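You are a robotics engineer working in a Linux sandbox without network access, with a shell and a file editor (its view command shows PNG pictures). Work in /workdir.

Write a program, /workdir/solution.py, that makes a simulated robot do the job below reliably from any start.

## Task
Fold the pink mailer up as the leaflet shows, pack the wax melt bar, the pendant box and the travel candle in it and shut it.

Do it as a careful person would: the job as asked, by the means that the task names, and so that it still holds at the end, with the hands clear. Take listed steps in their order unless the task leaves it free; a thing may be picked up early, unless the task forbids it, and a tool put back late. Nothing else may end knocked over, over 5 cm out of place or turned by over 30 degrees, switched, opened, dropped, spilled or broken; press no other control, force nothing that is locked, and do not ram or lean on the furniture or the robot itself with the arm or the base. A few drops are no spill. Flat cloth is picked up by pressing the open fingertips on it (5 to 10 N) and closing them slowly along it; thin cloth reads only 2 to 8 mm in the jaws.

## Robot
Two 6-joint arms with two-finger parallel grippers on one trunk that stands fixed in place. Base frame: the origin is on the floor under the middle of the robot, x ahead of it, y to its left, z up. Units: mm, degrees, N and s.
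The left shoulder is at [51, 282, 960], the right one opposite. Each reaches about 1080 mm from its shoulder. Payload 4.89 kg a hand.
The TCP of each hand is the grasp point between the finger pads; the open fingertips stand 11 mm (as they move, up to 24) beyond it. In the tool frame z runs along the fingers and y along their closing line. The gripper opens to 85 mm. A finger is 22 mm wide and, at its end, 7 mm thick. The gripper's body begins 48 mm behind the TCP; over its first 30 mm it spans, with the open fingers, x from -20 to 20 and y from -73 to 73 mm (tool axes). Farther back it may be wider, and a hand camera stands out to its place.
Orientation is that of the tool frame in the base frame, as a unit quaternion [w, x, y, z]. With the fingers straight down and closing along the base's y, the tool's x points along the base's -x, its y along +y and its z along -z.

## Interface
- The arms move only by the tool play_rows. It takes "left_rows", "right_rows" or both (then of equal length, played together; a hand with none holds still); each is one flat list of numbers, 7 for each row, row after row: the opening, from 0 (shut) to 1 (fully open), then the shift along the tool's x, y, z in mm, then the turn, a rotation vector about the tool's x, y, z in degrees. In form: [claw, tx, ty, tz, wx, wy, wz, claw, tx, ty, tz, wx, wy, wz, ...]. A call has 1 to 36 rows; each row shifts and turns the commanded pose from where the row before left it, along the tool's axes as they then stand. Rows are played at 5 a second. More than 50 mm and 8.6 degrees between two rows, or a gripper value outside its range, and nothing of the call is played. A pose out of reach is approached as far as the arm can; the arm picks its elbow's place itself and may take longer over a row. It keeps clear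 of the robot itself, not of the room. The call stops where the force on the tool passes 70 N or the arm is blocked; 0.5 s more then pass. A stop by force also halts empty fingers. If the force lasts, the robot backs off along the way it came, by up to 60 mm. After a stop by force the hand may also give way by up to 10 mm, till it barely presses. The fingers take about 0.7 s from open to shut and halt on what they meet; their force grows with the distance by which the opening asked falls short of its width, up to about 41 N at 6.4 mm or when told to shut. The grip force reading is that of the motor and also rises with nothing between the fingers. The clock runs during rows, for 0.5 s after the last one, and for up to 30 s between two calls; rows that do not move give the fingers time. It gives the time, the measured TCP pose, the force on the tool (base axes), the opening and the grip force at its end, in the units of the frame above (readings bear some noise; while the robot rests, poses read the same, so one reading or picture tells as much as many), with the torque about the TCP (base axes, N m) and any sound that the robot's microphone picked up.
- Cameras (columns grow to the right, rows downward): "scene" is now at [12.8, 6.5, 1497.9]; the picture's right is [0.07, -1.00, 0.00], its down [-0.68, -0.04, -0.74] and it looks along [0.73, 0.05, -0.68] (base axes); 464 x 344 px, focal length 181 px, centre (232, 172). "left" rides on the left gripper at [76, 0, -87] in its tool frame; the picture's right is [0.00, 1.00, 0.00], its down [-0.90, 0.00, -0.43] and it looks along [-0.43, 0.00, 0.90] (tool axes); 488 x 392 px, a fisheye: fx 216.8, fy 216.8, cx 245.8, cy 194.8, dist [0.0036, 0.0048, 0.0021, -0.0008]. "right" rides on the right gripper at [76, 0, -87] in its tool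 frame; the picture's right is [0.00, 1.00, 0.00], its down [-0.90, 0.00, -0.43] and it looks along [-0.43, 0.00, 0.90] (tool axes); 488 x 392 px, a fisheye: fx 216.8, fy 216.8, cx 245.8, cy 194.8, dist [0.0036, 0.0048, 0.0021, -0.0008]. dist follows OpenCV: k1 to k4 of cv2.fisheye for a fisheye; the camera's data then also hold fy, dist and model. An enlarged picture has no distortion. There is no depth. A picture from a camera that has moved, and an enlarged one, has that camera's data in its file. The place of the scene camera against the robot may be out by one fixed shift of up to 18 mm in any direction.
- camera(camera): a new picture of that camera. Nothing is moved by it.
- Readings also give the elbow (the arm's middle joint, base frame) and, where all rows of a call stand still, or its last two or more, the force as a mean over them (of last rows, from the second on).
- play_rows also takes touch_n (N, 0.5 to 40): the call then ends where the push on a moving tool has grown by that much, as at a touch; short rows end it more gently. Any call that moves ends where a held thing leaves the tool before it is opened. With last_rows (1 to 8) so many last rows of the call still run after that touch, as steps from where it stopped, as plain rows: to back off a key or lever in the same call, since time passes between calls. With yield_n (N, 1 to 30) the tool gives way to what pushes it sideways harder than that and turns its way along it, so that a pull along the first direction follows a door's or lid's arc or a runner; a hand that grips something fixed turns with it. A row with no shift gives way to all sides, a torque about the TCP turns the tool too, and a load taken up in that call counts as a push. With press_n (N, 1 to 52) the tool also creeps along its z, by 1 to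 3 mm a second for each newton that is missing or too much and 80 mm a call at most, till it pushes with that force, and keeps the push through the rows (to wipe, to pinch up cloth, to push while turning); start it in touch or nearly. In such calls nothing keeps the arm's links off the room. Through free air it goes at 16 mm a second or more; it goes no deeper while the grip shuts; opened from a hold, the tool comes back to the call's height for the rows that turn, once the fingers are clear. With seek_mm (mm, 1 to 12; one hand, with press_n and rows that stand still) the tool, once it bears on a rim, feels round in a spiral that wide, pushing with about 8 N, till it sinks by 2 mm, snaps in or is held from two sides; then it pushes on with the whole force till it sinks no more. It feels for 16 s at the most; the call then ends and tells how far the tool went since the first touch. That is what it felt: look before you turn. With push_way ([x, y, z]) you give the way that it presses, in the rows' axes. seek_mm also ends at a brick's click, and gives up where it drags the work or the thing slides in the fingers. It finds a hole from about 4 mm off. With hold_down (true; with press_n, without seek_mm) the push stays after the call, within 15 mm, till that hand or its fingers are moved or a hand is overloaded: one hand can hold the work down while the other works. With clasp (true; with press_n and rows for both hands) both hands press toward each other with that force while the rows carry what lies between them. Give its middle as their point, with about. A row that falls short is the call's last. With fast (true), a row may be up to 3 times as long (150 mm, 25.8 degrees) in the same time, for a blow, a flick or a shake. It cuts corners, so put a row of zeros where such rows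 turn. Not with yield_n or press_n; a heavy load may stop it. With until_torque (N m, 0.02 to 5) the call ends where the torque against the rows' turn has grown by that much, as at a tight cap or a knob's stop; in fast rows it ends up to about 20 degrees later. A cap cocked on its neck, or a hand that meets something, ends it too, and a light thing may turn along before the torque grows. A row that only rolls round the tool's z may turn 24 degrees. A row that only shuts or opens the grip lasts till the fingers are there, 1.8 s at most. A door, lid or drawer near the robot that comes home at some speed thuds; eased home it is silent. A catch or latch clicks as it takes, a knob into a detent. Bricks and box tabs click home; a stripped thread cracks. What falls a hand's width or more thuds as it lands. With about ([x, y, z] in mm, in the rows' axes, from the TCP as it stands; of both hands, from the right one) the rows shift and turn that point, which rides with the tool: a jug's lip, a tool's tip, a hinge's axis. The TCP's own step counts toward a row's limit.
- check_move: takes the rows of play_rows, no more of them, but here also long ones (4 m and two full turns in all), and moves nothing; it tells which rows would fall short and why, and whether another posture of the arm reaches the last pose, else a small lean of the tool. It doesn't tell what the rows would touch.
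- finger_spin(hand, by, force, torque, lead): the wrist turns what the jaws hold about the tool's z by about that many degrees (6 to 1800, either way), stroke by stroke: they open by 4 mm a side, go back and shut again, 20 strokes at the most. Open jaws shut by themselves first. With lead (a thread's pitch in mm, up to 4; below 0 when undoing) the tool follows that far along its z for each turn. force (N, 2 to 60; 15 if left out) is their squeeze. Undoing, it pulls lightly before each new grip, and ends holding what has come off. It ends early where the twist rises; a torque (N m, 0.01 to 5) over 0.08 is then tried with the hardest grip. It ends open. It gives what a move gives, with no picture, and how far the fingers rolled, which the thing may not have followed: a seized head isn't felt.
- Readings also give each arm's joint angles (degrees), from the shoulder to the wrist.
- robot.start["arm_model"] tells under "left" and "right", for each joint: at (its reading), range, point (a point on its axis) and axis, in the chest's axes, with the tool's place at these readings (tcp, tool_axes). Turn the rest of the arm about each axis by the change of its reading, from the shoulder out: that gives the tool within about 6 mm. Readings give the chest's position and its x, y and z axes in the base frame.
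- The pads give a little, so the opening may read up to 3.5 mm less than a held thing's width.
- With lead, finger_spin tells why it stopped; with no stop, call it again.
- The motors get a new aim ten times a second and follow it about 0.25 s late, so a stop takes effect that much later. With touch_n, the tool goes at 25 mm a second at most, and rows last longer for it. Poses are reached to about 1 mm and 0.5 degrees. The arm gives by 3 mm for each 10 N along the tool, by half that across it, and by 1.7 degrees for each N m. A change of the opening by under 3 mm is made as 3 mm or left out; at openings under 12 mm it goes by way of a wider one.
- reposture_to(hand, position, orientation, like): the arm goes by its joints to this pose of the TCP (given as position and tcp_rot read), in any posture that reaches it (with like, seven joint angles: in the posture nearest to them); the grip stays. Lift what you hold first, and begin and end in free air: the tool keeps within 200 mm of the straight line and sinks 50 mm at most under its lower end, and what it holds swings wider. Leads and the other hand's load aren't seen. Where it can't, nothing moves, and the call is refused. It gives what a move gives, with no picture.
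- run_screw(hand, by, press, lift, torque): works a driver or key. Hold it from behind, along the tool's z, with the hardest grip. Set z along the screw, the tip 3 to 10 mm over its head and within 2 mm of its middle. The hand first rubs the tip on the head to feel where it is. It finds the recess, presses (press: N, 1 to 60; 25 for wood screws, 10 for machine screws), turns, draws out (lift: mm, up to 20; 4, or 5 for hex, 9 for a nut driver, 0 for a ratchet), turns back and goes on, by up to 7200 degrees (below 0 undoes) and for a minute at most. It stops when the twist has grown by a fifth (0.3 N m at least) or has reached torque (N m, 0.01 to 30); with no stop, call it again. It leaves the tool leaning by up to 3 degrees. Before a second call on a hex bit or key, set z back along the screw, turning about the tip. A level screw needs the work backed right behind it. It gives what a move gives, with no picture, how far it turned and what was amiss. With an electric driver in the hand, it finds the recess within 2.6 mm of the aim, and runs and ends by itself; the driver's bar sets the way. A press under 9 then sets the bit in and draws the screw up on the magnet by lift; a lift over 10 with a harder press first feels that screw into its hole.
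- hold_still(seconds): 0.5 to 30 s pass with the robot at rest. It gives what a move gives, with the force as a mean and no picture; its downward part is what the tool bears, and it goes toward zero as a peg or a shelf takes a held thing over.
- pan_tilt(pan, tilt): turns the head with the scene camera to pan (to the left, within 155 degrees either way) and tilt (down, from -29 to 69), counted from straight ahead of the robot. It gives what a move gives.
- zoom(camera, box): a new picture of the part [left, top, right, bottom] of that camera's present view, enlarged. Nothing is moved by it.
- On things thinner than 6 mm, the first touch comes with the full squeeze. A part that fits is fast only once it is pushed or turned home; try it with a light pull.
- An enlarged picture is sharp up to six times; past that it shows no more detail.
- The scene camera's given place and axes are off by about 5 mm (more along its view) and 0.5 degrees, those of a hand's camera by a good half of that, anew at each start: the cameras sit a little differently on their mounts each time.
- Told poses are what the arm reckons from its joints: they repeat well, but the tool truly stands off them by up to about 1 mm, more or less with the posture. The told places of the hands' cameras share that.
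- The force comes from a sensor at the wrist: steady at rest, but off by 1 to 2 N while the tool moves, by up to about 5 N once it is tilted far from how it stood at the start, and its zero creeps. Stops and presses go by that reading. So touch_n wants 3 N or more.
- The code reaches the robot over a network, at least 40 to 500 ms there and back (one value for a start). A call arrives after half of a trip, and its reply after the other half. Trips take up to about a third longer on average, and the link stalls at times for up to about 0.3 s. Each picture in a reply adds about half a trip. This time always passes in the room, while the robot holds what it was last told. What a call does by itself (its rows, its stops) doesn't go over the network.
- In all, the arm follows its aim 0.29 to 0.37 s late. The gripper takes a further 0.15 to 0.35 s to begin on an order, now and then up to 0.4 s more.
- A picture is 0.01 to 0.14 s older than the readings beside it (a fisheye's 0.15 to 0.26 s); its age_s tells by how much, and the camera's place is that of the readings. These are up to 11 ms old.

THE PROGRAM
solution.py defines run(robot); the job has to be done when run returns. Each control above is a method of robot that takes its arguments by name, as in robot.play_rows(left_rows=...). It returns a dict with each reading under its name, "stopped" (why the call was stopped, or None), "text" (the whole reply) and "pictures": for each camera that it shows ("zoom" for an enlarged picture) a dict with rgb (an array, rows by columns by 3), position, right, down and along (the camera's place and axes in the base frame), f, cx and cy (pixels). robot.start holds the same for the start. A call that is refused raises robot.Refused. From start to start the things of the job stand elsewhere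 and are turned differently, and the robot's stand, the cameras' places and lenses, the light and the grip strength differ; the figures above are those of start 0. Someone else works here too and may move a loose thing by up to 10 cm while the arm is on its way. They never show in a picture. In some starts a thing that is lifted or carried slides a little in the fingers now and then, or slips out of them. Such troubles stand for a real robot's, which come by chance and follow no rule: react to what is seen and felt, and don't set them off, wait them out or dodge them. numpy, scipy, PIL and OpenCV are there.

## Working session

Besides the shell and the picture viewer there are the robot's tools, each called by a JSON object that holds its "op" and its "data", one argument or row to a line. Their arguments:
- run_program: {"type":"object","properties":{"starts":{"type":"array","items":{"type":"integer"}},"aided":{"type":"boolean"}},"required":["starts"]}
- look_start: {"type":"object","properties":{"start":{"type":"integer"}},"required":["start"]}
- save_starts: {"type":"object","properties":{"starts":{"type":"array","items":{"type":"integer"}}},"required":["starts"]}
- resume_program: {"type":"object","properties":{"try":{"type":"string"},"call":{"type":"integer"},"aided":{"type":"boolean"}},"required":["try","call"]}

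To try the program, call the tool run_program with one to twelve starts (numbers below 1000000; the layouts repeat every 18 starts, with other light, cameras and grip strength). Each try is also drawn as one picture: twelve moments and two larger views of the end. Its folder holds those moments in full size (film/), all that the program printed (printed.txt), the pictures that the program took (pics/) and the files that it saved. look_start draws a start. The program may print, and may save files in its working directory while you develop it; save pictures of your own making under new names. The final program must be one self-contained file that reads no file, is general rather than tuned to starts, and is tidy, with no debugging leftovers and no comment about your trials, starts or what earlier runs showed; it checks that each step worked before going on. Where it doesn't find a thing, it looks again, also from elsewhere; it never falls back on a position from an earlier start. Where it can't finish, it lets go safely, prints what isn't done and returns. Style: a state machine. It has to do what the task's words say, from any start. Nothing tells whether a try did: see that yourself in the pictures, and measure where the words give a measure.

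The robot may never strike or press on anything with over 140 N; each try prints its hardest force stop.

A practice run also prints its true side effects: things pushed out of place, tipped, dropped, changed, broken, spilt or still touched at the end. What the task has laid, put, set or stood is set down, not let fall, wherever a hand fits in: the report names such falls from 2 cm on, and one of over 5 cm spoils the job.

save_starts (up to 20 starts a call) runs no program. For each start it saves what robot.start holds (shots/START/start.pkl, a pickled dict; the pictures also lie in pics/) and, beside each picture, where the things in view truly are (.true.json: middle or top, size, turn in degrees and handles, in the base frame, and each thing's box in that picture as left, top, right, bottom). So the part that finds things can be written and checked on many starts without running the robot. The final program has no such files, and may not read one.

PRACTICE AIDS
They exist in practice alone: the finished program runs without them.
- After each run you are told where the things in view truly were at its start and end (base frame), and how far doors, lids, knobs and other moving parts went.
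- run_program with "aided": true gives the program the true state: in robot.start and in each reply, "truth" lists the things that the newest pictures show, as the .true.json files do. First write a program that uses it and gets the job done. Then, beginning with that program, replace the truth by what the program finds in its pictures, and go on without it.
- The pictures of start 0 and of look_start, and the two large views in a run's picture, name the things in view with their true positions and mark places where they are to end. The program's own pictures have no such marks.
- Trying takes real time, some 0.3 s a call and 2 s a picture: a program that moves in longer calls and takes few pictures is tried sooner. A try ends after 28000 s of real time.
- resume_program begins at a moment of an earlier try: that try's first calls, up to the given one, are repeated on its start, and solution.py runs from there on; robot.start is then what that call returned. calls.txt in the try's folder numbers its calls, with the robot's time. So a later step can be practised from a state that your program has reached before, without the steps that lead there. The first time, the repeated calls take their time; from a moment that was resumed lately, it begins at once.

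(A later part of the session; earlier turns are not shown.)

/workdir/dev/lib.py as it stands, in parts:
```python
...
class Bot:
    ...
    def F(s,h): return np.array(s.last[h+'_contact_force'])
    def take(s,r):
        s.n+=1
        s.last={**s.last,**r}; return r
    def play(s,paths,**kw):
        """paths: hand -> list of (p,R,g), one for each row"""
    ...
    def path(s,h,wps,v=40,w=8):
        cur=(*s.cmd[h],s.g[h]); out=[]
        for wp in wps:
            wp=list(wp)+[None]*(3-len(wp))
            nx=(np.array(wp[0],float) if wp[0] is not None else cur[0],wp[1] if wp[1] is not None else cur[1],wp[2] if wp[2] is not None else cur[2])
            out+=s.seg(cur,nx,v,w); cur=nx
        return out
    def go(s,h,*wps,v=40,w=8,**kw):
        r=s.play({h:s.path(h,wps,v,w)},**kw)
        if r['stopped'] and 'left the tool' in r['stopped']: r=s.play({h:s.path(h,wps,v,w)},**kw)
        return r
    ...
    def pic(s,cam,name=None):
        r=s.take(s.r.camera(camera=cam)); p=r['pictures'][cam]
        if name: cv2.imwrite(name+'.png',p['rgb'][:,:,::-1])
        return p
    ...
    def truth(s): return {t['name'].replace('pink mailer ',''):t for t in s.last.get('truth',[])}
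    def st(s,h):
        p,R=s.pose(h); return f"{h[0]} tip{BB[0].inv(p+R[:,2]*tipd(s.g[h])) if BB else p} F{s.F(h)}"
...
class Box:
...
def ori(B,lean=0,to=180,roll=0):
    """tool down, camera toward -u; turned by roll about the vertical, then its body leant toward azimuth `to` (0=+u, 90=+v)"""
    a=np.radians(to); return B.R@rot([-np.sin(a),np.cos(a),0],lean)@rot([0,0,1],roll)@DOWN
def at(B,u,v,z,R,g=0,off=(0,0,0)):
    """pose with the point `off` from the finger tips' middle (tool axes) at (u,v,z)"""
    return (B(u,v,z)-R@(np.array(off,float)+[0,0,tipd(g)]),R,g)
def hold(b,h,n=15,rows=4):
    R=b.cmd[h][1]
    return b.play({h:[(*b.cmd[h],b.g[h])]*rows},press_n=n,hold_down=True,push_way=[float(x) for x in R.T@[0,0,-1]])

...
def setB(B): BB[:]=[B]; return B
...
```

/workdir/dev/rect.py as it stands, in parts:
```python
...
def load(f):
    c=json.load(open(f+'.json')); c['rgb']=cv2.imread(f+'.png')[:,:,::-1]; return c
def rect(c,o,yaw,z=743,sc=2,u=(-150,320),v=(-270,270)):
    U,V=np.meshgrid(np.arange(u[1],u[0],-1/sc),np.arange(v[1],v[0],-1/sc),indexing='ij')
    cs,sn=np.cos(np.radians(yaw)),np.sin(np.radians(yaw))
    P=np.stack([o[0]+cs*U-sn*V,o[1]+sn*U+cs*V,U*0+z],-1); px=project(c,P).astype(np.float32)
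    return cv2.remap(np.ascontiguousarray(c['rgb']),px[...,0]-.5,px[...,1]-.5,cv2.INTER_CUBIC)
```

```bash
cd /workdir && cat dev/lib.py && cat solution.py && ls runs dev
```

```text
import numpy as np, cv2, time
from scipy.spatial.transform import Rotation as Rot
def q2R(q): return Rot.from_quat([q[1],q[2],q[3],q[0]]).as_matrix()
def R2q(R):
    q=Rot.from_matrix(R).as_quat(); return [float(q[3]),float(q[0]),float(q[1]),float(q[2])]
def rot(ax,deg):
    ax=np.array(ax,float); return Rot.from_rotvec(ax/np.linalg.norm(ax)*np.radians(deg)).as_matrix()
def unit(v): v=np.array(v,float); return v/np.linalg.norm(v)
def frame(z,x=None,y=None):
    z=unit(z)
    if x is not None:
        x=np.array(x,float); x=unit(x-z*(x@z)); y=np.cross(z,x)
    else:
        y=np.array(y,float); y=unit(y-z*(y@z)); x=np.cross(y,z)
    return np.column_stack([x,y,z])
DOWN=frame([0,0,-1],x=[-1,0,0])
np.set_printoptions(precision=1,suppress=True,linewidth=200)
class Bot:
    def __init__(s,robot):
        s.r=robot; s.last=robot.start; s.cmd={}; s.g={}; s.n=0
        for h in('left','right'):
            s.sync(h); s.g[h]=min(1,s.last[h+'_finger_gap']/85)
            if s.g[h]<0.03: s.g[h]=0
    def pose(s,h): return np.array(s.last[h+'_position'],float),q2R(s.last[h+'_tcp_rot'])
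    def sync(s,h): s.cmd[h]=s.pose(h)
    def F(s,h): return np.array(s.last[h+'_contact_force'])
    def take(s,r):
        s.n+=1
        s.last={**s.last,**r}; return r
    def play(s,paths,**kw):
        """paths: hand -> list of (p,R,g), one for each row"""
        n=max(len(v) for v in paths.values())
        for a in range(0,n,36):
            args={}
            for h,P in paths.items():
                P=list(P)+[P[-1]]*(n-len(P)); p0,R0=s.cmd[h]; rows=[]
                for p,R,g in P[a:a+36]:
                    rows+= [float(g)]+list(map(float,R0.T@(p-p0)))+list(map(float,np.degrees(Rot.from_matrix(R0.T@R).as_rotvec())))
                    p0,R0=p,R
                args[h+'_rows']=rows; s.cmd[h]=(p0,R0); s.g[h]=g
            r=s.take(s.r.play_rows(**args,**kw))
            for h in paths:
                p,R=s.pose(h); f=R.T@s.F(h)
                if np.linalg.norm(f)>2.5: p=p-R@(f*[.15,.15,.3])
                d=p-s.cmd[h][0]; da=np.degrees(Rot.from_matrix(R.T@s.cmd[h][1]).magnitude())
                if r['stopped'] or 'press_n' in kw or 'yield_n' in kw or np.linalg.norm(d)>1.3 or da>1.2: s.cmd[h]=(p,R)
                else: s.cmd[h]=(s.cmd[h][0]+.35*d,s.cmd[h][1]@Rot.from_rotvec(.35*Rot.from_matrix(s.cmd[h][1].T@R).as_rotvec()).as_matrix())
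            if r['stopped']:
                if 'as was asked' not in r['stopped']: print('  stopped:',r['stopped'][:200])
                break
        return r
    def seg(s,a,b,v=40,w=8):
        (p0,R0,g0),(p1,R1,g1)=a,b
        rv=Rot.from_matrix(R0.T@R1).as_rotvec()
        n=max(1,int(np.ceil(max(np.linalg.norm(p1-p0)/v,np.degrees(np.linalg.norm(rv))/w)-1e-6)))
        return [(p0+(p1-p0)*k/n,R0@Rot.from_rotvec(rv*k/n).as_matrix(),g1) for k in range(1,n+1)]
    def path(s,h,wps,v=40,w=8):
        cur=(*s.cmd[h],s.g[h]); out=[]
        for wp in wps:
            wp=list(wp)+[None]*(3-len(wp))
            nx=(np.array(wp[0],float) if wp[0] is not None else cur[0],wp[1] if wp[1] is not None else cur[1],wp[2] if wp[2] is not None else cur[2])
            out+=s.seg(cur,nx,v,w); cur=nx
        return out
    def go(s,h,*wps,v=40,w=8,**kw):
        r=s.play({h:s.path(h,wps,v,w)},**kw)
        if r['stopped'] and 'left the tool' in r['stopped']: r=s.play({h:s.path(h,wps,v,w)},**kw)
        return r
    def both(s,l,r,v=40,w=8,**kw): return s.play({'left':s.path('left',l,v,w),'right':s.path('right',r,v,w)},**kw)
    def pic(s,cam,name=None):
        r=s.take(s.r.camera(camera=cam)); p=r['pictures'][cam]
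        if name: cv2.imwrite(name+'.png',p['rgb'][:,:,::-1])
        return p
    def zoom(s,cam,box,name=None):
        r=s.take(s.r.zoom(camera=cam,box=[float(x) for x in box])); p=r['pictures']['zoom']
        if name: cv2.imwrite(name+'.png',p['rgb'][:,:,::-1])
        return p
    def truth(s): return {t['name'].replace('pink mailer ',''):t for t in s.last.get('truth',[])}
    def st(s,h):
        p,R=s.pose(h); return f"{h[0]} tip{BB[0].inv(p+R[:,2]*tipd(s.g[h])) if BB else p} F{s.F(h)}"
def project(cam,P):
    d=np.asarray(P,float)-np.asarray(cam['position']); x=d@np.asarray(cam['right']); y=d@np.asarray(cam['down']); z=d@np.asarray(cam['along'])
    if cam.get('model')=='fisheye':
        r=np.hypot(x,y)+1e-9; t=np.arctan2(r,z); k=cam['dist']; td=t*(1+k[0]*t**2+k[1]*t**4+k[2]*t**6+k[3]*t**8)
        return np.stack([cam['cx']+cam['f']*td*x/r,cam['cy']+cam['fy']*td*y/r],-1)
    return np.stack([cam['cx']+cam['f']*x/z,cam['cy']+cam['f']*y/z],-1)
class Box:
    def __init__(s,x,y,yaw): s.o=np.array([x,y,740.]); s.yaw=yaw; s.R=rot([0,0,1],yaw)
    def __call__(s,u,v,z): return s.o+s.R@np.array([u,v,z],float)
    def inv(s,p): return s.R.T@(np.array(p)-s.o)
def boxtruth(b):
    t=b.truth()['pink mailer']; return Box(t['centre'][0],t['centre'][1],t['yaw']+90)
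SH={'left front ear':'LFE','right front ear':'RFE','left back ear':'LBE','right back ear':'RBE','front wall':'F','back wall':'B','left outer wall':'LO','right outer wall':'RO','left wall top':'LT','right wall top':'RT','left inner wall':'LI','right inner wall':'RI','lid':'lid','left lid wing':'LW','right lid wing':'RW','tuck flap':'T'}
def angles(b):
    T=b.truth(); m=T.get('pink mailer',{})
    return ' '.join(f"{v}={T[k]['now']:.0f}" for k,v in SH.items() if k in T)+f" @{m.get('centre')} {m.get('yaw')} t{m.get('tilt')}"
import pickle
SCENE=pickle.load(open('/workdir/shots/0/start.pkl','rb'))['pictures']['scene']
def snap(b,name,P=None,half=30):
    cam=SCENE
    c=project(cam,P); b.zoom('scene',[c[0]-half,c[1]-half*.74,c[0]+half,c[1]+half*.74],name)
    print(name,angles(b))
def tipd(g): return float(np.sqrt(57.2**2-(g*42.5-5)**2)-32.5)
def ori(B,lean=0,to=180,roll=0):
    """tool down, camera toward -u; turned by roll about the vertical, then its body leant toward azimuth `to` (0=+u, 90=+v)"""
    a=np.radians(to); return B.R@rot([-np.sin(a),np.cos(a),0],lean)@rot([0,0,1],roll)@DOWN
def at(B,u,v,z,R,g=0,off=(0,0,0)):
    """pose with the point `off` from the finger tips' middle (tool axes) at (u,v,z)"""
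    return (B(u,v,z)-R@(np.array(off,float)+[0,0,tipd(g)]),R,g)
def hold(b,h,n=15,rows=4):
    R=b.cmd[h][1]
    return b.play({h:[(*b.cmd[h],b.g[h])]*rows},press_n=n,hold_down=True,push_way=[float(x) for x in R.T@[0,0,-1]])

BB=[]
def setB(B): BB[:]=[B]; return B
def table(b,h,up=0.8):
    """from about 4 mm above: feel the table, then hover"""
    p,R=b.cmd[h]; b.go(h,(p-[0,0,9],),v=1,touch_n=3); p=b.cmd[h][0]; return p[2]+up
import sys; sys.path.insert(0,'/workdir/dev')
from lib import *
def run(robot):
    b=Bot(robot); B=setB(Box(631.5,155,0))
    HL=ori(B,40,30,0)
    b.go('left',at(B,18,20,100,ori(B),0),at(B,18,20,60,HL),at(B,18,20,5,HL,0,(-11,6,0))); hold(b,'left',25); print(b.st('left'))
    RF=ori(B,55,200)
    def Q(a,r=52):
        a=np.radians(a); return at(B,-54-r*np.cos(a)-1.5*np.sin(a),-25,1.3+r*np.sin(a)-1.5*np.cos(a),RF,0,(-11,0,0) if a<1.9 else (11,0,0))
    b.go('right',at(B,-160,-25,100,RF),at(B,-160,-25,-30,RF),Q(-20)); b.pic('right'); a0=-20; F0=b.F('right')
    fa=lambda: b.truth()['front wall']['now']
    for i,a1 in enumerate((15,30,60,90,110,130,150,168)):
        b.play({'right':[Q(a) for a in np.arange(a0,a1+.1,5 if a1-a0>30 else 2.5)]+[Q(a1)]*3}); print(a1,'F',np.array(b.last['right_mean force'])-F0,'angle',fa(),'tilt',b.truth()['pink mailer']['tilt'],end=' ')
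        a0=max(-10,a1*.35-10)
        b.play({'right':[Q(a) for a in np.linspace(a1,a0,12)]}); print('-> rest',fa())
    b.take(robot.hold_still(seconds=20)); print(angles(b));  snap(b,'s1',B(0,0,60),45)
dev:
__pycache__
kin.py
lib.py
m.py
rect.py
sheet.py

runs:
002_start1
003_start0
004_start0
005_start0
006_start0
007_start0
008_start0
009_start0
010_start0
011_start0
012_start0
013_start0
014_start0
015_start0
```

View /workdir/start0/pics/000_scene.png

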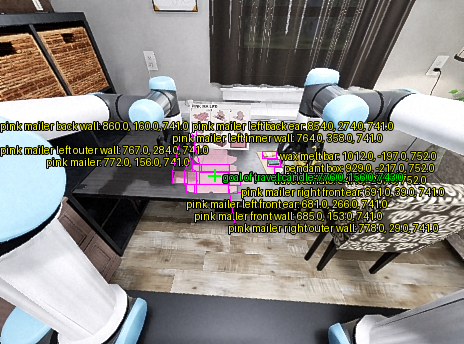

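```bash
cd /workdir && ls view runs/015_start0 runs/015_start0/* | head -80; python3 -c "
import json
t=json.load(open('shots/0/pics/000_left.true.json')) if False else None
import glob
for f in glob.glob('shots/0/**/*.true.json',recursive=True):
    print(f); d=json.load(open(f))
    if 'left' in f:
        for x in (d if isinstance(d,list) else d.get('things',d)): print(x)
"; cat runs/015_start0/printed.txt
```

```text
runs/015_start0/calls.txt
runs/015_start0/film.png
runs/015_start0/printed.txt
runs/015_start0/s1.png
runs/015_start0/solution.py

runs/015_start0:
calls.txt
film
film.png
pics
printed.txt
s1.png
solution.py

runs/015_start0/film:
00_15s.png
01_21s.png
02_29s.png
03_35s.png
04_42s.png
05_50s.png
06_59s.png
07_68s.png
08_78s.png
09_88s.png
10_112s.png
11_112s.png

runs/015_start0/pics:
018_right.json
018_right.png
045_zoom.json
045_zoom.png

view:
a.png
left0.png
left1.png
right0.png
right1.png
scene0.png
scene1.png
shots/0/pics/000_scene.true.json
shots/0/pics/000_right.true.json
shots/0/pics/000_left.true.json
{'name': 'pink mailer', 'centre': [772.0, 156.0, 741.0], 'size': [186.0, 108.0, 3.0], 'yaw': -88.0, 'tilt': 0, 'foot_top_z': [740.0, 743.0], 'box': [158, 207, 247, 252]}
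{'name': 'wax melt bar', 'centre': [1012.0, -197.0, 752.0], 'size': [84.0, 43.0, 16.0], 'yaw': -73.0, 'tilt': 0, 'foot_top_z': [744.0, 760.0], 'box': [95, 278, 118, 291]}
{'name': 'pink mailer inside', 'top': [776.0, 156.0, 743.0], 'size': [142.0, 81.0], 'yaw': -88.0}
{'name': 'pendant box', 'centre': [929.0, -217.0, 752.0], 'size': [68.0, 46.0, 16.0], 'yaw': -80.0, 'tilt': 0, 'foot_top_z': [744.0, 760.0], 'box': [79, 259, 105, 279]}
{'name': 'travel candle', 'centre': [847.0, -237.0, 752.0], 'size': [51.0, 51.0, 17.0], 'yaw': -70.0, 'tilt': 0, 'foot_top_z': [744.0, 761.0], 'box': [68, 237, 86, 257]}
{'name': 'pink mailer left front ear', 'centre': [681.0, 266.0, 741.0], 'handles': [[684.0, 285.0, 741.0]], 'moves': 'turns', 'axis': [1.0, 0.04, 0.0], 'pivot': [680.0, 242.0, 741.0], 'now': -0.0, 'shut_open': [90.0, 0.0], 'box': [241, 177, 267, 206]}
{'name': 'pink mailer front wall', 'centre': [685.0, 153.0, 741.0], 'moves': 'turns', 'axis': [-0.04, 1.0, 0.0], 'pivot': [718.0, 154.0, 741.0], 'now': 0.0, 'shut_open': [90.0, 0.0], 'box': [151, 176, 243, 211]}
{'name': 'pink mailer left outer wall', 'centre': [767.0, 284.0, 741.0], 'moves': 'turns', 'axis': [1.0, 0.04, 0.0], 'pivot': [768.0, 250.0, 741.0], 'now': -0.0, 'shut_open': [90.0, 0.0], 'box': [245, 206, 279, 250]}
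{'name': 'pink mailer left wall top', 'centre': [765.0, 321.0, 741.0], 'moves': 'turns', 'axis': [1.0, 0.04, 0.0], 'pivot': [765.0, 317.0, 741.0], 'now': 0.0, 'shut_open': [90.0, 0.0], 'box': [277, 207, 281, 247]}
{'name': 'pink mailer left inner wall', 'centre': [764.0, 358.0, 741.0], 'handles': [[763.0, 383.0, 741.0]], 'moves': 'turns', 'axis': [1.0, 0.04, 0.0], 'pivot': [765.0, 324.0, 741.0], 'now': 0.0, 'shut_open': [90.0, 0.0], 'box': [279, 207, 314, 247]}
{'name': 'pink mailer right front ear', 'centre': [691.0, 39.0, 741.0], 'handles': [[695.0, 21.0, 741.0]], 'moves': 'turns', 'axis': [-1.0, -0.04, 0.0], 'pivot': [687.0, 63.0, 741.0], 'now': -0.0, 'shut_open': [90.0, 0.0], 'box': [133, 182, 159, 210]}
{'name': 'pink mailer left back ear', 'centre': [854.0, 274.0, 741.0], 'handles': [[849.0, 292.0, 741.0]], 'moves': 'turns', 'axis': [1.0, 0.04, 0.0], 'pivot': [857.0, 250.0, 741.0], 'now': 0.0, 'shut_open': [90.0, 0.0], 'box': [246, 250, 267, 270]}
{'name': 'pink mailer back wall', 'centre': [860.0, 160.0, 741.0], 'moves': 'turns', 'axis': [0.04, -1.0, 0.0], 'pivot': [826.0, 159.0, 741.0], 'now': -0.0, 'shut_open': [90.0, 0.0], 'box': [177, 248, 247, 273]}
{'name': 'pink mailer right outer wall', 'centre': [778.0, 29.0, 741.0], 'moves': 'turns', 'axis': [-1.0, -0.04, 0.0], 'pivot': [776.0, 63.0, 741.0], 'now': -0.0, 'shut_open': [90.0, 0.0], 'box': [130, 209, 165, 251]}
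{'name': 'pink mailer right wall top', 'centre': [779.0, -8.0, 741.0], 'moves': 'turns', 'axis': [-1.0, -0.04, 0.0], 'pivot': [779.0, -5.0, 741.0], 'now': 0.0, 'shut_open': [90.0, 0.0], 'box': [129, 212, 143, 248]}
l tip[ 9.8 14.9  8.5] F[-7.2 -1.4 25.5]
15 F [-0.7  0.3 -4.2] angle 18.7 tilt 0 -> rest 6.2
30 F [-0.5  0.  -3.7] angle 29.7 tilt 0 -> rest 12.1
60 F [-2.6 -0.5 -3.5] angle 56.4 tilt 0 -> rest 26.9
90 F [-3.5 -1.1  0.4] angle 87.3 tilt 0 -> rest 43.8
110 F [-1.5  0.9  0.1] angle 113.8 tilt 0 -> rest 58.8
130 F [-1.2  0.1  2.2] angle 129.6 tilt 0 -> rest 68.9
150 F [-8.8 -3.9  9.7] angle 144.0 tilt 0 -> rest 78.8
168 F [-11.5  -4.   19.3] angle 157.5 tilt 0 -> rest 87.8
LFE=-32 RFE=-32 LBE=0 RBE=0 F=88 B=0 LO=0 RO=0 LT=0 lid=-0 LW=0 @[633.0, 155.0, 741.0] -90.0 t0
s1 LFE=-32 RFE=-32 LBE=0 RBE=0 F=88 B=0 LO=0 RO=0 LT=0 lid=-0 LW=0 @[633.0, 155.0, 741.0] -90.0 t0
```

View /workdir/runs/015_start0/film.png

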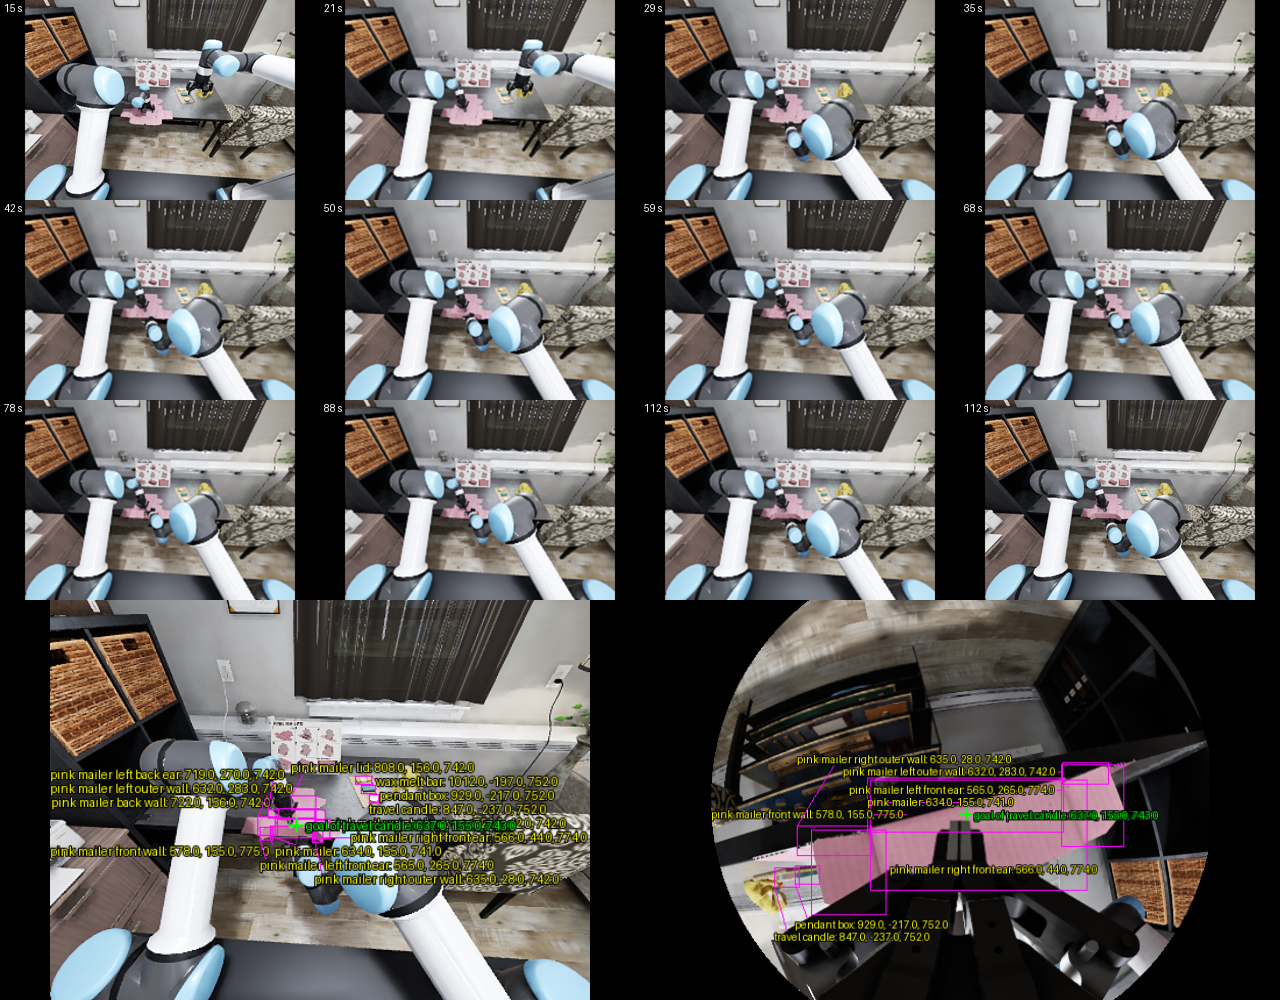

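```bash
cd /workdir && ls runs/002_start1 runs/003_start0 runs/004_start0 runs/002_start1/pics; cat dev/kin.py dev/m.py dev/rect.py
```

```text
runs/002_start1:
pics

runs/002_start1/pics:
000_left.json
000_left.png
000_right.json
000_right.png
000_scene.json
000_scene.png

runs/003_start0:
blank.png
calls.txt
film
film.png
leaf.png
leaf0.png
leaf1.png
leaf2.png
leaf3.png
pics
printed.txt
solution.py

runs/004_start0:
calls.txt
film
film.png
g1.png
g2.png
pics
printed.txt
solution.py
top.png
top2.png
import numpy as np,pickle
from scipy.spatial.transform import Rotation as Rot
from scipy.optimize import least_squares
S=pickle.load(open('/workdir/shots/0/start.pkl','rb')); M=S['arm_model']; IDX=[0,1,3,4,5,6]
def fk(h,q,pts=False):
    m=M[h]; R=np.eye(3); t=np.zeros(3); P=[]
    for k,i in enumerate(IDX):
        a=np.array(m['axis'][i]); a/=np.linalg.norm(a); c=np.array(m['point'][i])
        P.append(R@c+t+[0,0,960])
        Ri=Rot.from_rotvec(a*np.radians(q[k]-m['at'][i])).as_matrix()
        t=t+R@(c-Ri@c); R=R@Ri
    p=R@np.array(m['tcp'])+t+[0,0,960]; Rt=R@np.array(m['tool_axes']).T
    return (p,Rt,P) if pts else (p,Rt)
def ik(h,p,R,q0=None):
    m=M[h]; lo=[m['range'][i][0] for i in IDX]; hi=[m['range'][i][1] for i in IDX]
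    if q0 is None: q0=[m['at'][i] for i in IDX]
    def f(q):
        a,B=fk(h,q); return np.r_[a-p,200*Rot.from_matrix(B@R.T).as_rotvec()]
    r=least_squares(f,np.clip(q0,np.array(lo)+.01,np.array(hi)-.01),bounds=(lo,hi),max_nfev=60); return r.x,np.linalg.norm(r.fun)
import sys,cv2,numpy as np,glob
# m.py run scale cols name...
run=sorted(glob.glob(f'/workdir/runs/{sys.argv[1]}*'))[-1] if sys.argv[1]!='-' else sorted(glob.glob('/workdir/runs/*'))[-1]
sc=float(sys.argv[2]); cols=int(sys.argv[3]); fs=[]
for n in sys.argv[4:]: fs+=sorted(glob.glob(f'{run}/{n}.png'))
ims=[]
for f in fs:
    im=cv2.imread(f); im=cv2.resize(im,None,fx=sc,fy=sc,interpolation=cv2.INTER_CUBIC if sc>1 else cv2.INTER_AREA)
    cv2.putText(im,f.split('/')[-1][:-4],(4,16),0,0.55,(0,255,0),2); ims.append(im)
H=max(i.shape[0] for i in ims); W=max(i.shape[1] for i in ims); rows=(len(ims)+cols-1)//cols
out=np.zeros((rows*H,cols*W,3),np.uint8)
for k,i in enumerate(ims): out[k//cols*H:k//cols*H+i.shape[0],k%cols*W:k%cols*W+i.shape[1]]=i
cv2.imwrite('/workdir/view/a.png',out); print(run,len(ims),out.shape)
import sys; sys.path.insert(0,'/workdir/dev')
from lib import *; import json
def load(f):
    c=json.load(open(f+'.json')); c['rgb']=cv2.imread(f+'.png')[:,:,::-1]; return c
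def rect(c,o,yaw,z=743,sc=2,u=(-150,320),v=(-270,270)):
    U,V=np.meshgrid(np.arange(u[1],u[0],-1/sc),np.arange(v[1],v[0],-1/sc),indexing='ij')
    cs,sn=np.cos(np.radians(yaw)),np.sin(np.radians(yaw))
    P=np.stack([o[0]+cs*U-sn*V,o[1]+sn*U+cs*V,U*0+z],-1); px=project(c,P).astype(np.float32)
    return cv2.remap(np.ascontiguousarray(c['rgb']),px[...,0]-.5,px[...,1]-.5,cv2.INTER_CUBIC)
```

View /workdir/runs/003_start0/leaf.png

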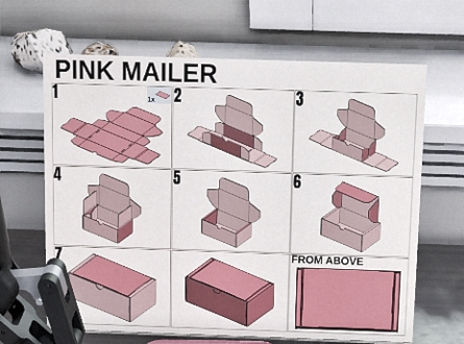

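View /workdir/runs/003_start0/blank.png

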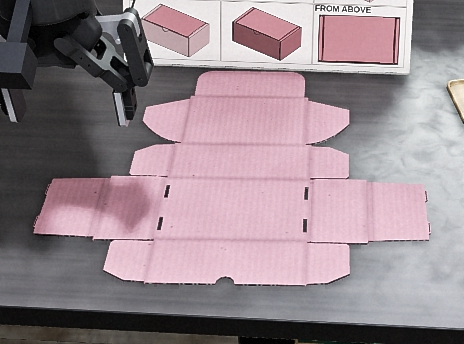

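```bash
cd /workdir
cat > solution.py <<'E'
import sys; sys.path.insert(0,'/workdir/dev')
from lib import *
def run(robot):
    b=Bot(robot); B=setB(Box(631.5,155,0))
    HL=ori(B,40,30,0)
    b.go('left',at(B,18,20,100,ori(B),0),at(B,18,20,60,HL),at(B,18,20,5,HL,0,(-11,6,0))); hold(b,'left',25); print(b.st('left'))
    RF=ori(B,55,200)
    def Q(a,r=52):
        a=np.radians(a); return at(B,-54-r*np.cos(a)-1.5*np.sin(a),-25,1.3+r*np.sin(a)-1.5*np.cos(a),RF,0,(-11,0,0) if a<1.9 else (11,0,0))
    b.go('right',at(B,-160,-25,100,RF),at(B,-160,-25,-30,RF),Q(-20)); b.pic('right'); a0=-20; F0=b.F('right')
    fa=lambda: b.truth()['front wall']['now']
    for i,(a1,T) in enumerate(((95,0),(95,0),(95,0),(95,5),(95,25),(95,0))):
        b.play({'right':[Q(a) for a in np.linspace(a0,a1,16)]+[Q(a1)]*3}); print(a1,'F',np.array(b.last['right_mean force'])-F0,'angle',fa(),end=' ')
        if T: b.take(robot.hold_still(seconds=T)); print('held',T,'F',np.array(b.last['right_mean force'])-F0,'angle',fa(),end=' ')
        a0=25
        b.play({'right':[Q(a) for a in np.linspace(a1,a0,8)]}); print('-> rest',fa())
    for a in (35,45,50,55,60,65,70,80,90):
        b.play({'right':[Q(a)]*6}); print(a,'F',np.array(b.last['right_mean force'])-F0,'angle',fa())
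E
```

```text
(no output)
```

{"op": "resume_program", "data": {
  "try": "012_start0",
  "call": 9,
  "aided": true
}}

```text
start 0: the program ran to its end; ended at 121 s after 27 calls; force stops 0; side effects: order mailer is still touched; order mailer front is still touched; picture: runs/016_start0/film.png
truly, at the start (base frame, mm): pink mailer middle [772.0, 156.0, 741.0], turned -88.0 degrees; wax melt bar middle [1012.0, -197.0, 752.0], turned -73.0 degrees; pink mailer inside top [776.0, 156.0, 743.0], turned -88.0 degrees; pendant box middle [929.0, -217.0, 752.0], turned -80.0 degrees; travel candle middle [847.0, -237.0, 752.0], turned -70.0 degrees; pink mailer left front ear middle [681.0, 266.0, 741.0], turned to -0.0 degrees (shut 90.0, open 0.0); pink mailer front wall middle [685.0, 153.0, 741.0], turned to 0.0 degrees (shut 90.0, open 0.0); pink mailer left outer wall middle [767.0, 284.0, 741.0], turned to -0.0 degrees (shut 90.0, open 0.0); pink mailer left wall top middle [765.0, 321.0, 741.0], turned to 0.0 degrees (shut 90.0, open 0.0); pink mailer left inner wall middle [764.0, 358.0, 741.0], turned to 0.0 degrees (shut 90.0, open 0.0); pink mailer right front ear middle [691.0, 39.0, 741.0], turned to -0.0 degrees (shut 90.0, open 0.0); pink mailer left back ear middle [854.0, 274.0, 741.0], turned to 0.0 degrees (shut 90.0, open 0.0); pink mailer back wall middle [860.0, 160.0, 741.0], turned to -0.0 degrees (shut 90.0, open 0.0); pink mailer right outer wall middle [778.0, 29.0, 741.0], turned to -0.0 degrees (shut 90.0, open 0.0); pink mailer right wall top middle [779.0, -8.0, 741.0], turned to 0.0 degrees (shut 90.0, open 0.0)
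truly, at the end (base frame, mm): pink mailer middle [633.0, 155.0, 741.0], turned -90.0 degrees; wax melt bar middle [1012.0, -197.0, 752.0], turned -73.0 degrees; pink mailer inside top [637.0, 155.0, 743.0], turned -90.0 degrees; pendant box middle [929.0, -217.0, 752.0], turned -80.0 degrees; travel candle middle [847.0, -237.0, 752.0], turned -70.0 degrees; pink mailer front wall middle [577.0, 155.0, 775.0], turned to 86.7 degrees (shut 90.0, open 0.0); pink mailer back wall middle [721.0, 155.0, 741.0], turned to 0.0 degrees (shut 90.0, open 0.0); pink mailer right front ear middle [578.0, 41.0, 774.0], turned to 0.0 degrees (shut 90.0, open 0.0); pink mailer left outer wall middle [633.0, 283.0, 742.0], turned to 0.0 degrees (shut 90.0, open 0.0); pink mailer left back ear middle [719.0, 269.0, 742.0], turned to 0.0 degrees (shut 90.0, open 0.0); pink mailer left front ear middle [577.0, 269.0, 774.0], turned to 0.0 degrees (shut 90.0, open 0.0); pink mailer right outer wall middle [634.0, 28.0, 742.0], turned to 0.0 degrees (shut 90.0, open 0.0); pink mailer left wall top middle [632.0, 320.0, 742.0], turned to -0.0 degrees (shut 90.0, open 0.0); pink mailer right back ear middle [720.0, 42.0, 742.0], turned to 0.1 degrees (shut 90.0, open 0.0); pink mailer lid middle [808.0, 156.0, 741.0], turned to -0.0 degrees (shut 90.0, open 0.0); pink mailer right wall top middle [634.0, -10.0, 742.0], turned to -0.0 degrees (shut 90.0, open 0.0)
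truly, parts that move: pink mailer left front ear turns from 90 (shut) to 0 (open) degrees: -0 at the start, -0 to -0 on the way, 0 at the end; pink mailer front wall turns from 90 (shut) to 0 (open) degrees: 0 at the start, 0 to 92.5 on the way, 86.7 at the end; pink mailer left outer wall turns from 90 (shut) to 0 (open) degrees: -0 at the start, -0 to -0 on the way, 0 at the end; pink mailer left wall top turns from 90 (shut) to 0 (open) degrees: 0 at the start, 0 to 0 on the way, -0 at the end; pink mailer left inner wall turns from 90 (shut) to 0 (open) degrees: 0 at the start, 0 to 0 on the way, 0 at the end; pink mailer right front ear turns from 90 (shut) to 0 (open) degrees: -0 at the start, -0 to -0 on the way, 0 at the end; pink mailer left back ear turns from 90 (shut) to 0 (open) degrees: 0 at the start, 0 to 0 on the way, 0 at the end; pink mailer back wall turns from 90 (shut) to 0 (open) degrees: -0 at the start, -0 to -0 on the way, 0 at the end
l tip[ 9.8 14.9  8.5] F[-7.2 -1.4 25.5]
95 F [-3.6  0.3 -0.8] angle 92.5 -> rest 47.2
95 F [-3.1 -0.9  0.9] angle 91.9 -> rest 49.8
95 F [-2.9 -0.9 -0. ] angle 92.3 -> rest 51.3
95 F [-3.1  0.9  0.2] angle 92.2 held 5 F [-3.1  1.   0.3] angle 92.2 -> rest 53.0
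95 F [-2.2 -0.4  0.5] angle 92.1 held 25 F [-2.2  0.2  0.9] angle 91.8 -> rest 53.0
95 F [-3.2 -1.   0.2] angle 92.1 -> rest 53.0
35 F [ 0.1 -0.1 -0.9] angle 53.0
45 F [ 0.1  0.3 -0.7] angle 53.0
50 F [ 0.2  0.2 -0.5] angle 53.0
55 F [-0.2 -0.5 -0.3] angle 53.0
60 F [-0.2  0.3 -0.6] angle 56.5
65 F [-0.8 -0.1 -0.1] angle 61.8
70 F [-0.9 -0.1 -0.5] angle 67.0
80 F [-1.9  1.  -0.5] angle 76.7
90 F [-2.5 -0.2  0.1] angle 86.7
```

```bash
cd /workdir
cat > /tmp/r.py <<'E'
import sys; sys.path.insert(0,'/workdir/dev')
from rect import *
ims=[]
for s in range(18):
    c=load(f'/workdir/shots/{s}/pics/000_scene')
    im=rect(c,(0,0),0,z=740,sc=.2,u=(250,1350),v=(-700,800)).copy()
    for x in range(400,1400,200): cv2.line(im,(0,int((1350-x)*.2)),(8,int((1350-x)*.2)),(255,255,0),1)
    cv2.line(im,(160,200),(160,220),(255,255,0),1)
    cv2.putText(im,str(s),(4,16),0,.6,(0,255,0),2); ims.append(im)
ims+= [ims[0]*0]*2
cv2.imwrite('/workdir/view/a.png',np.vstack([np.hstack(ims[i*5:i*5+5]) for i in range(4)])[:,:,::-1])
E
python3 /tmp/r.py
```

```text
(no output)
```

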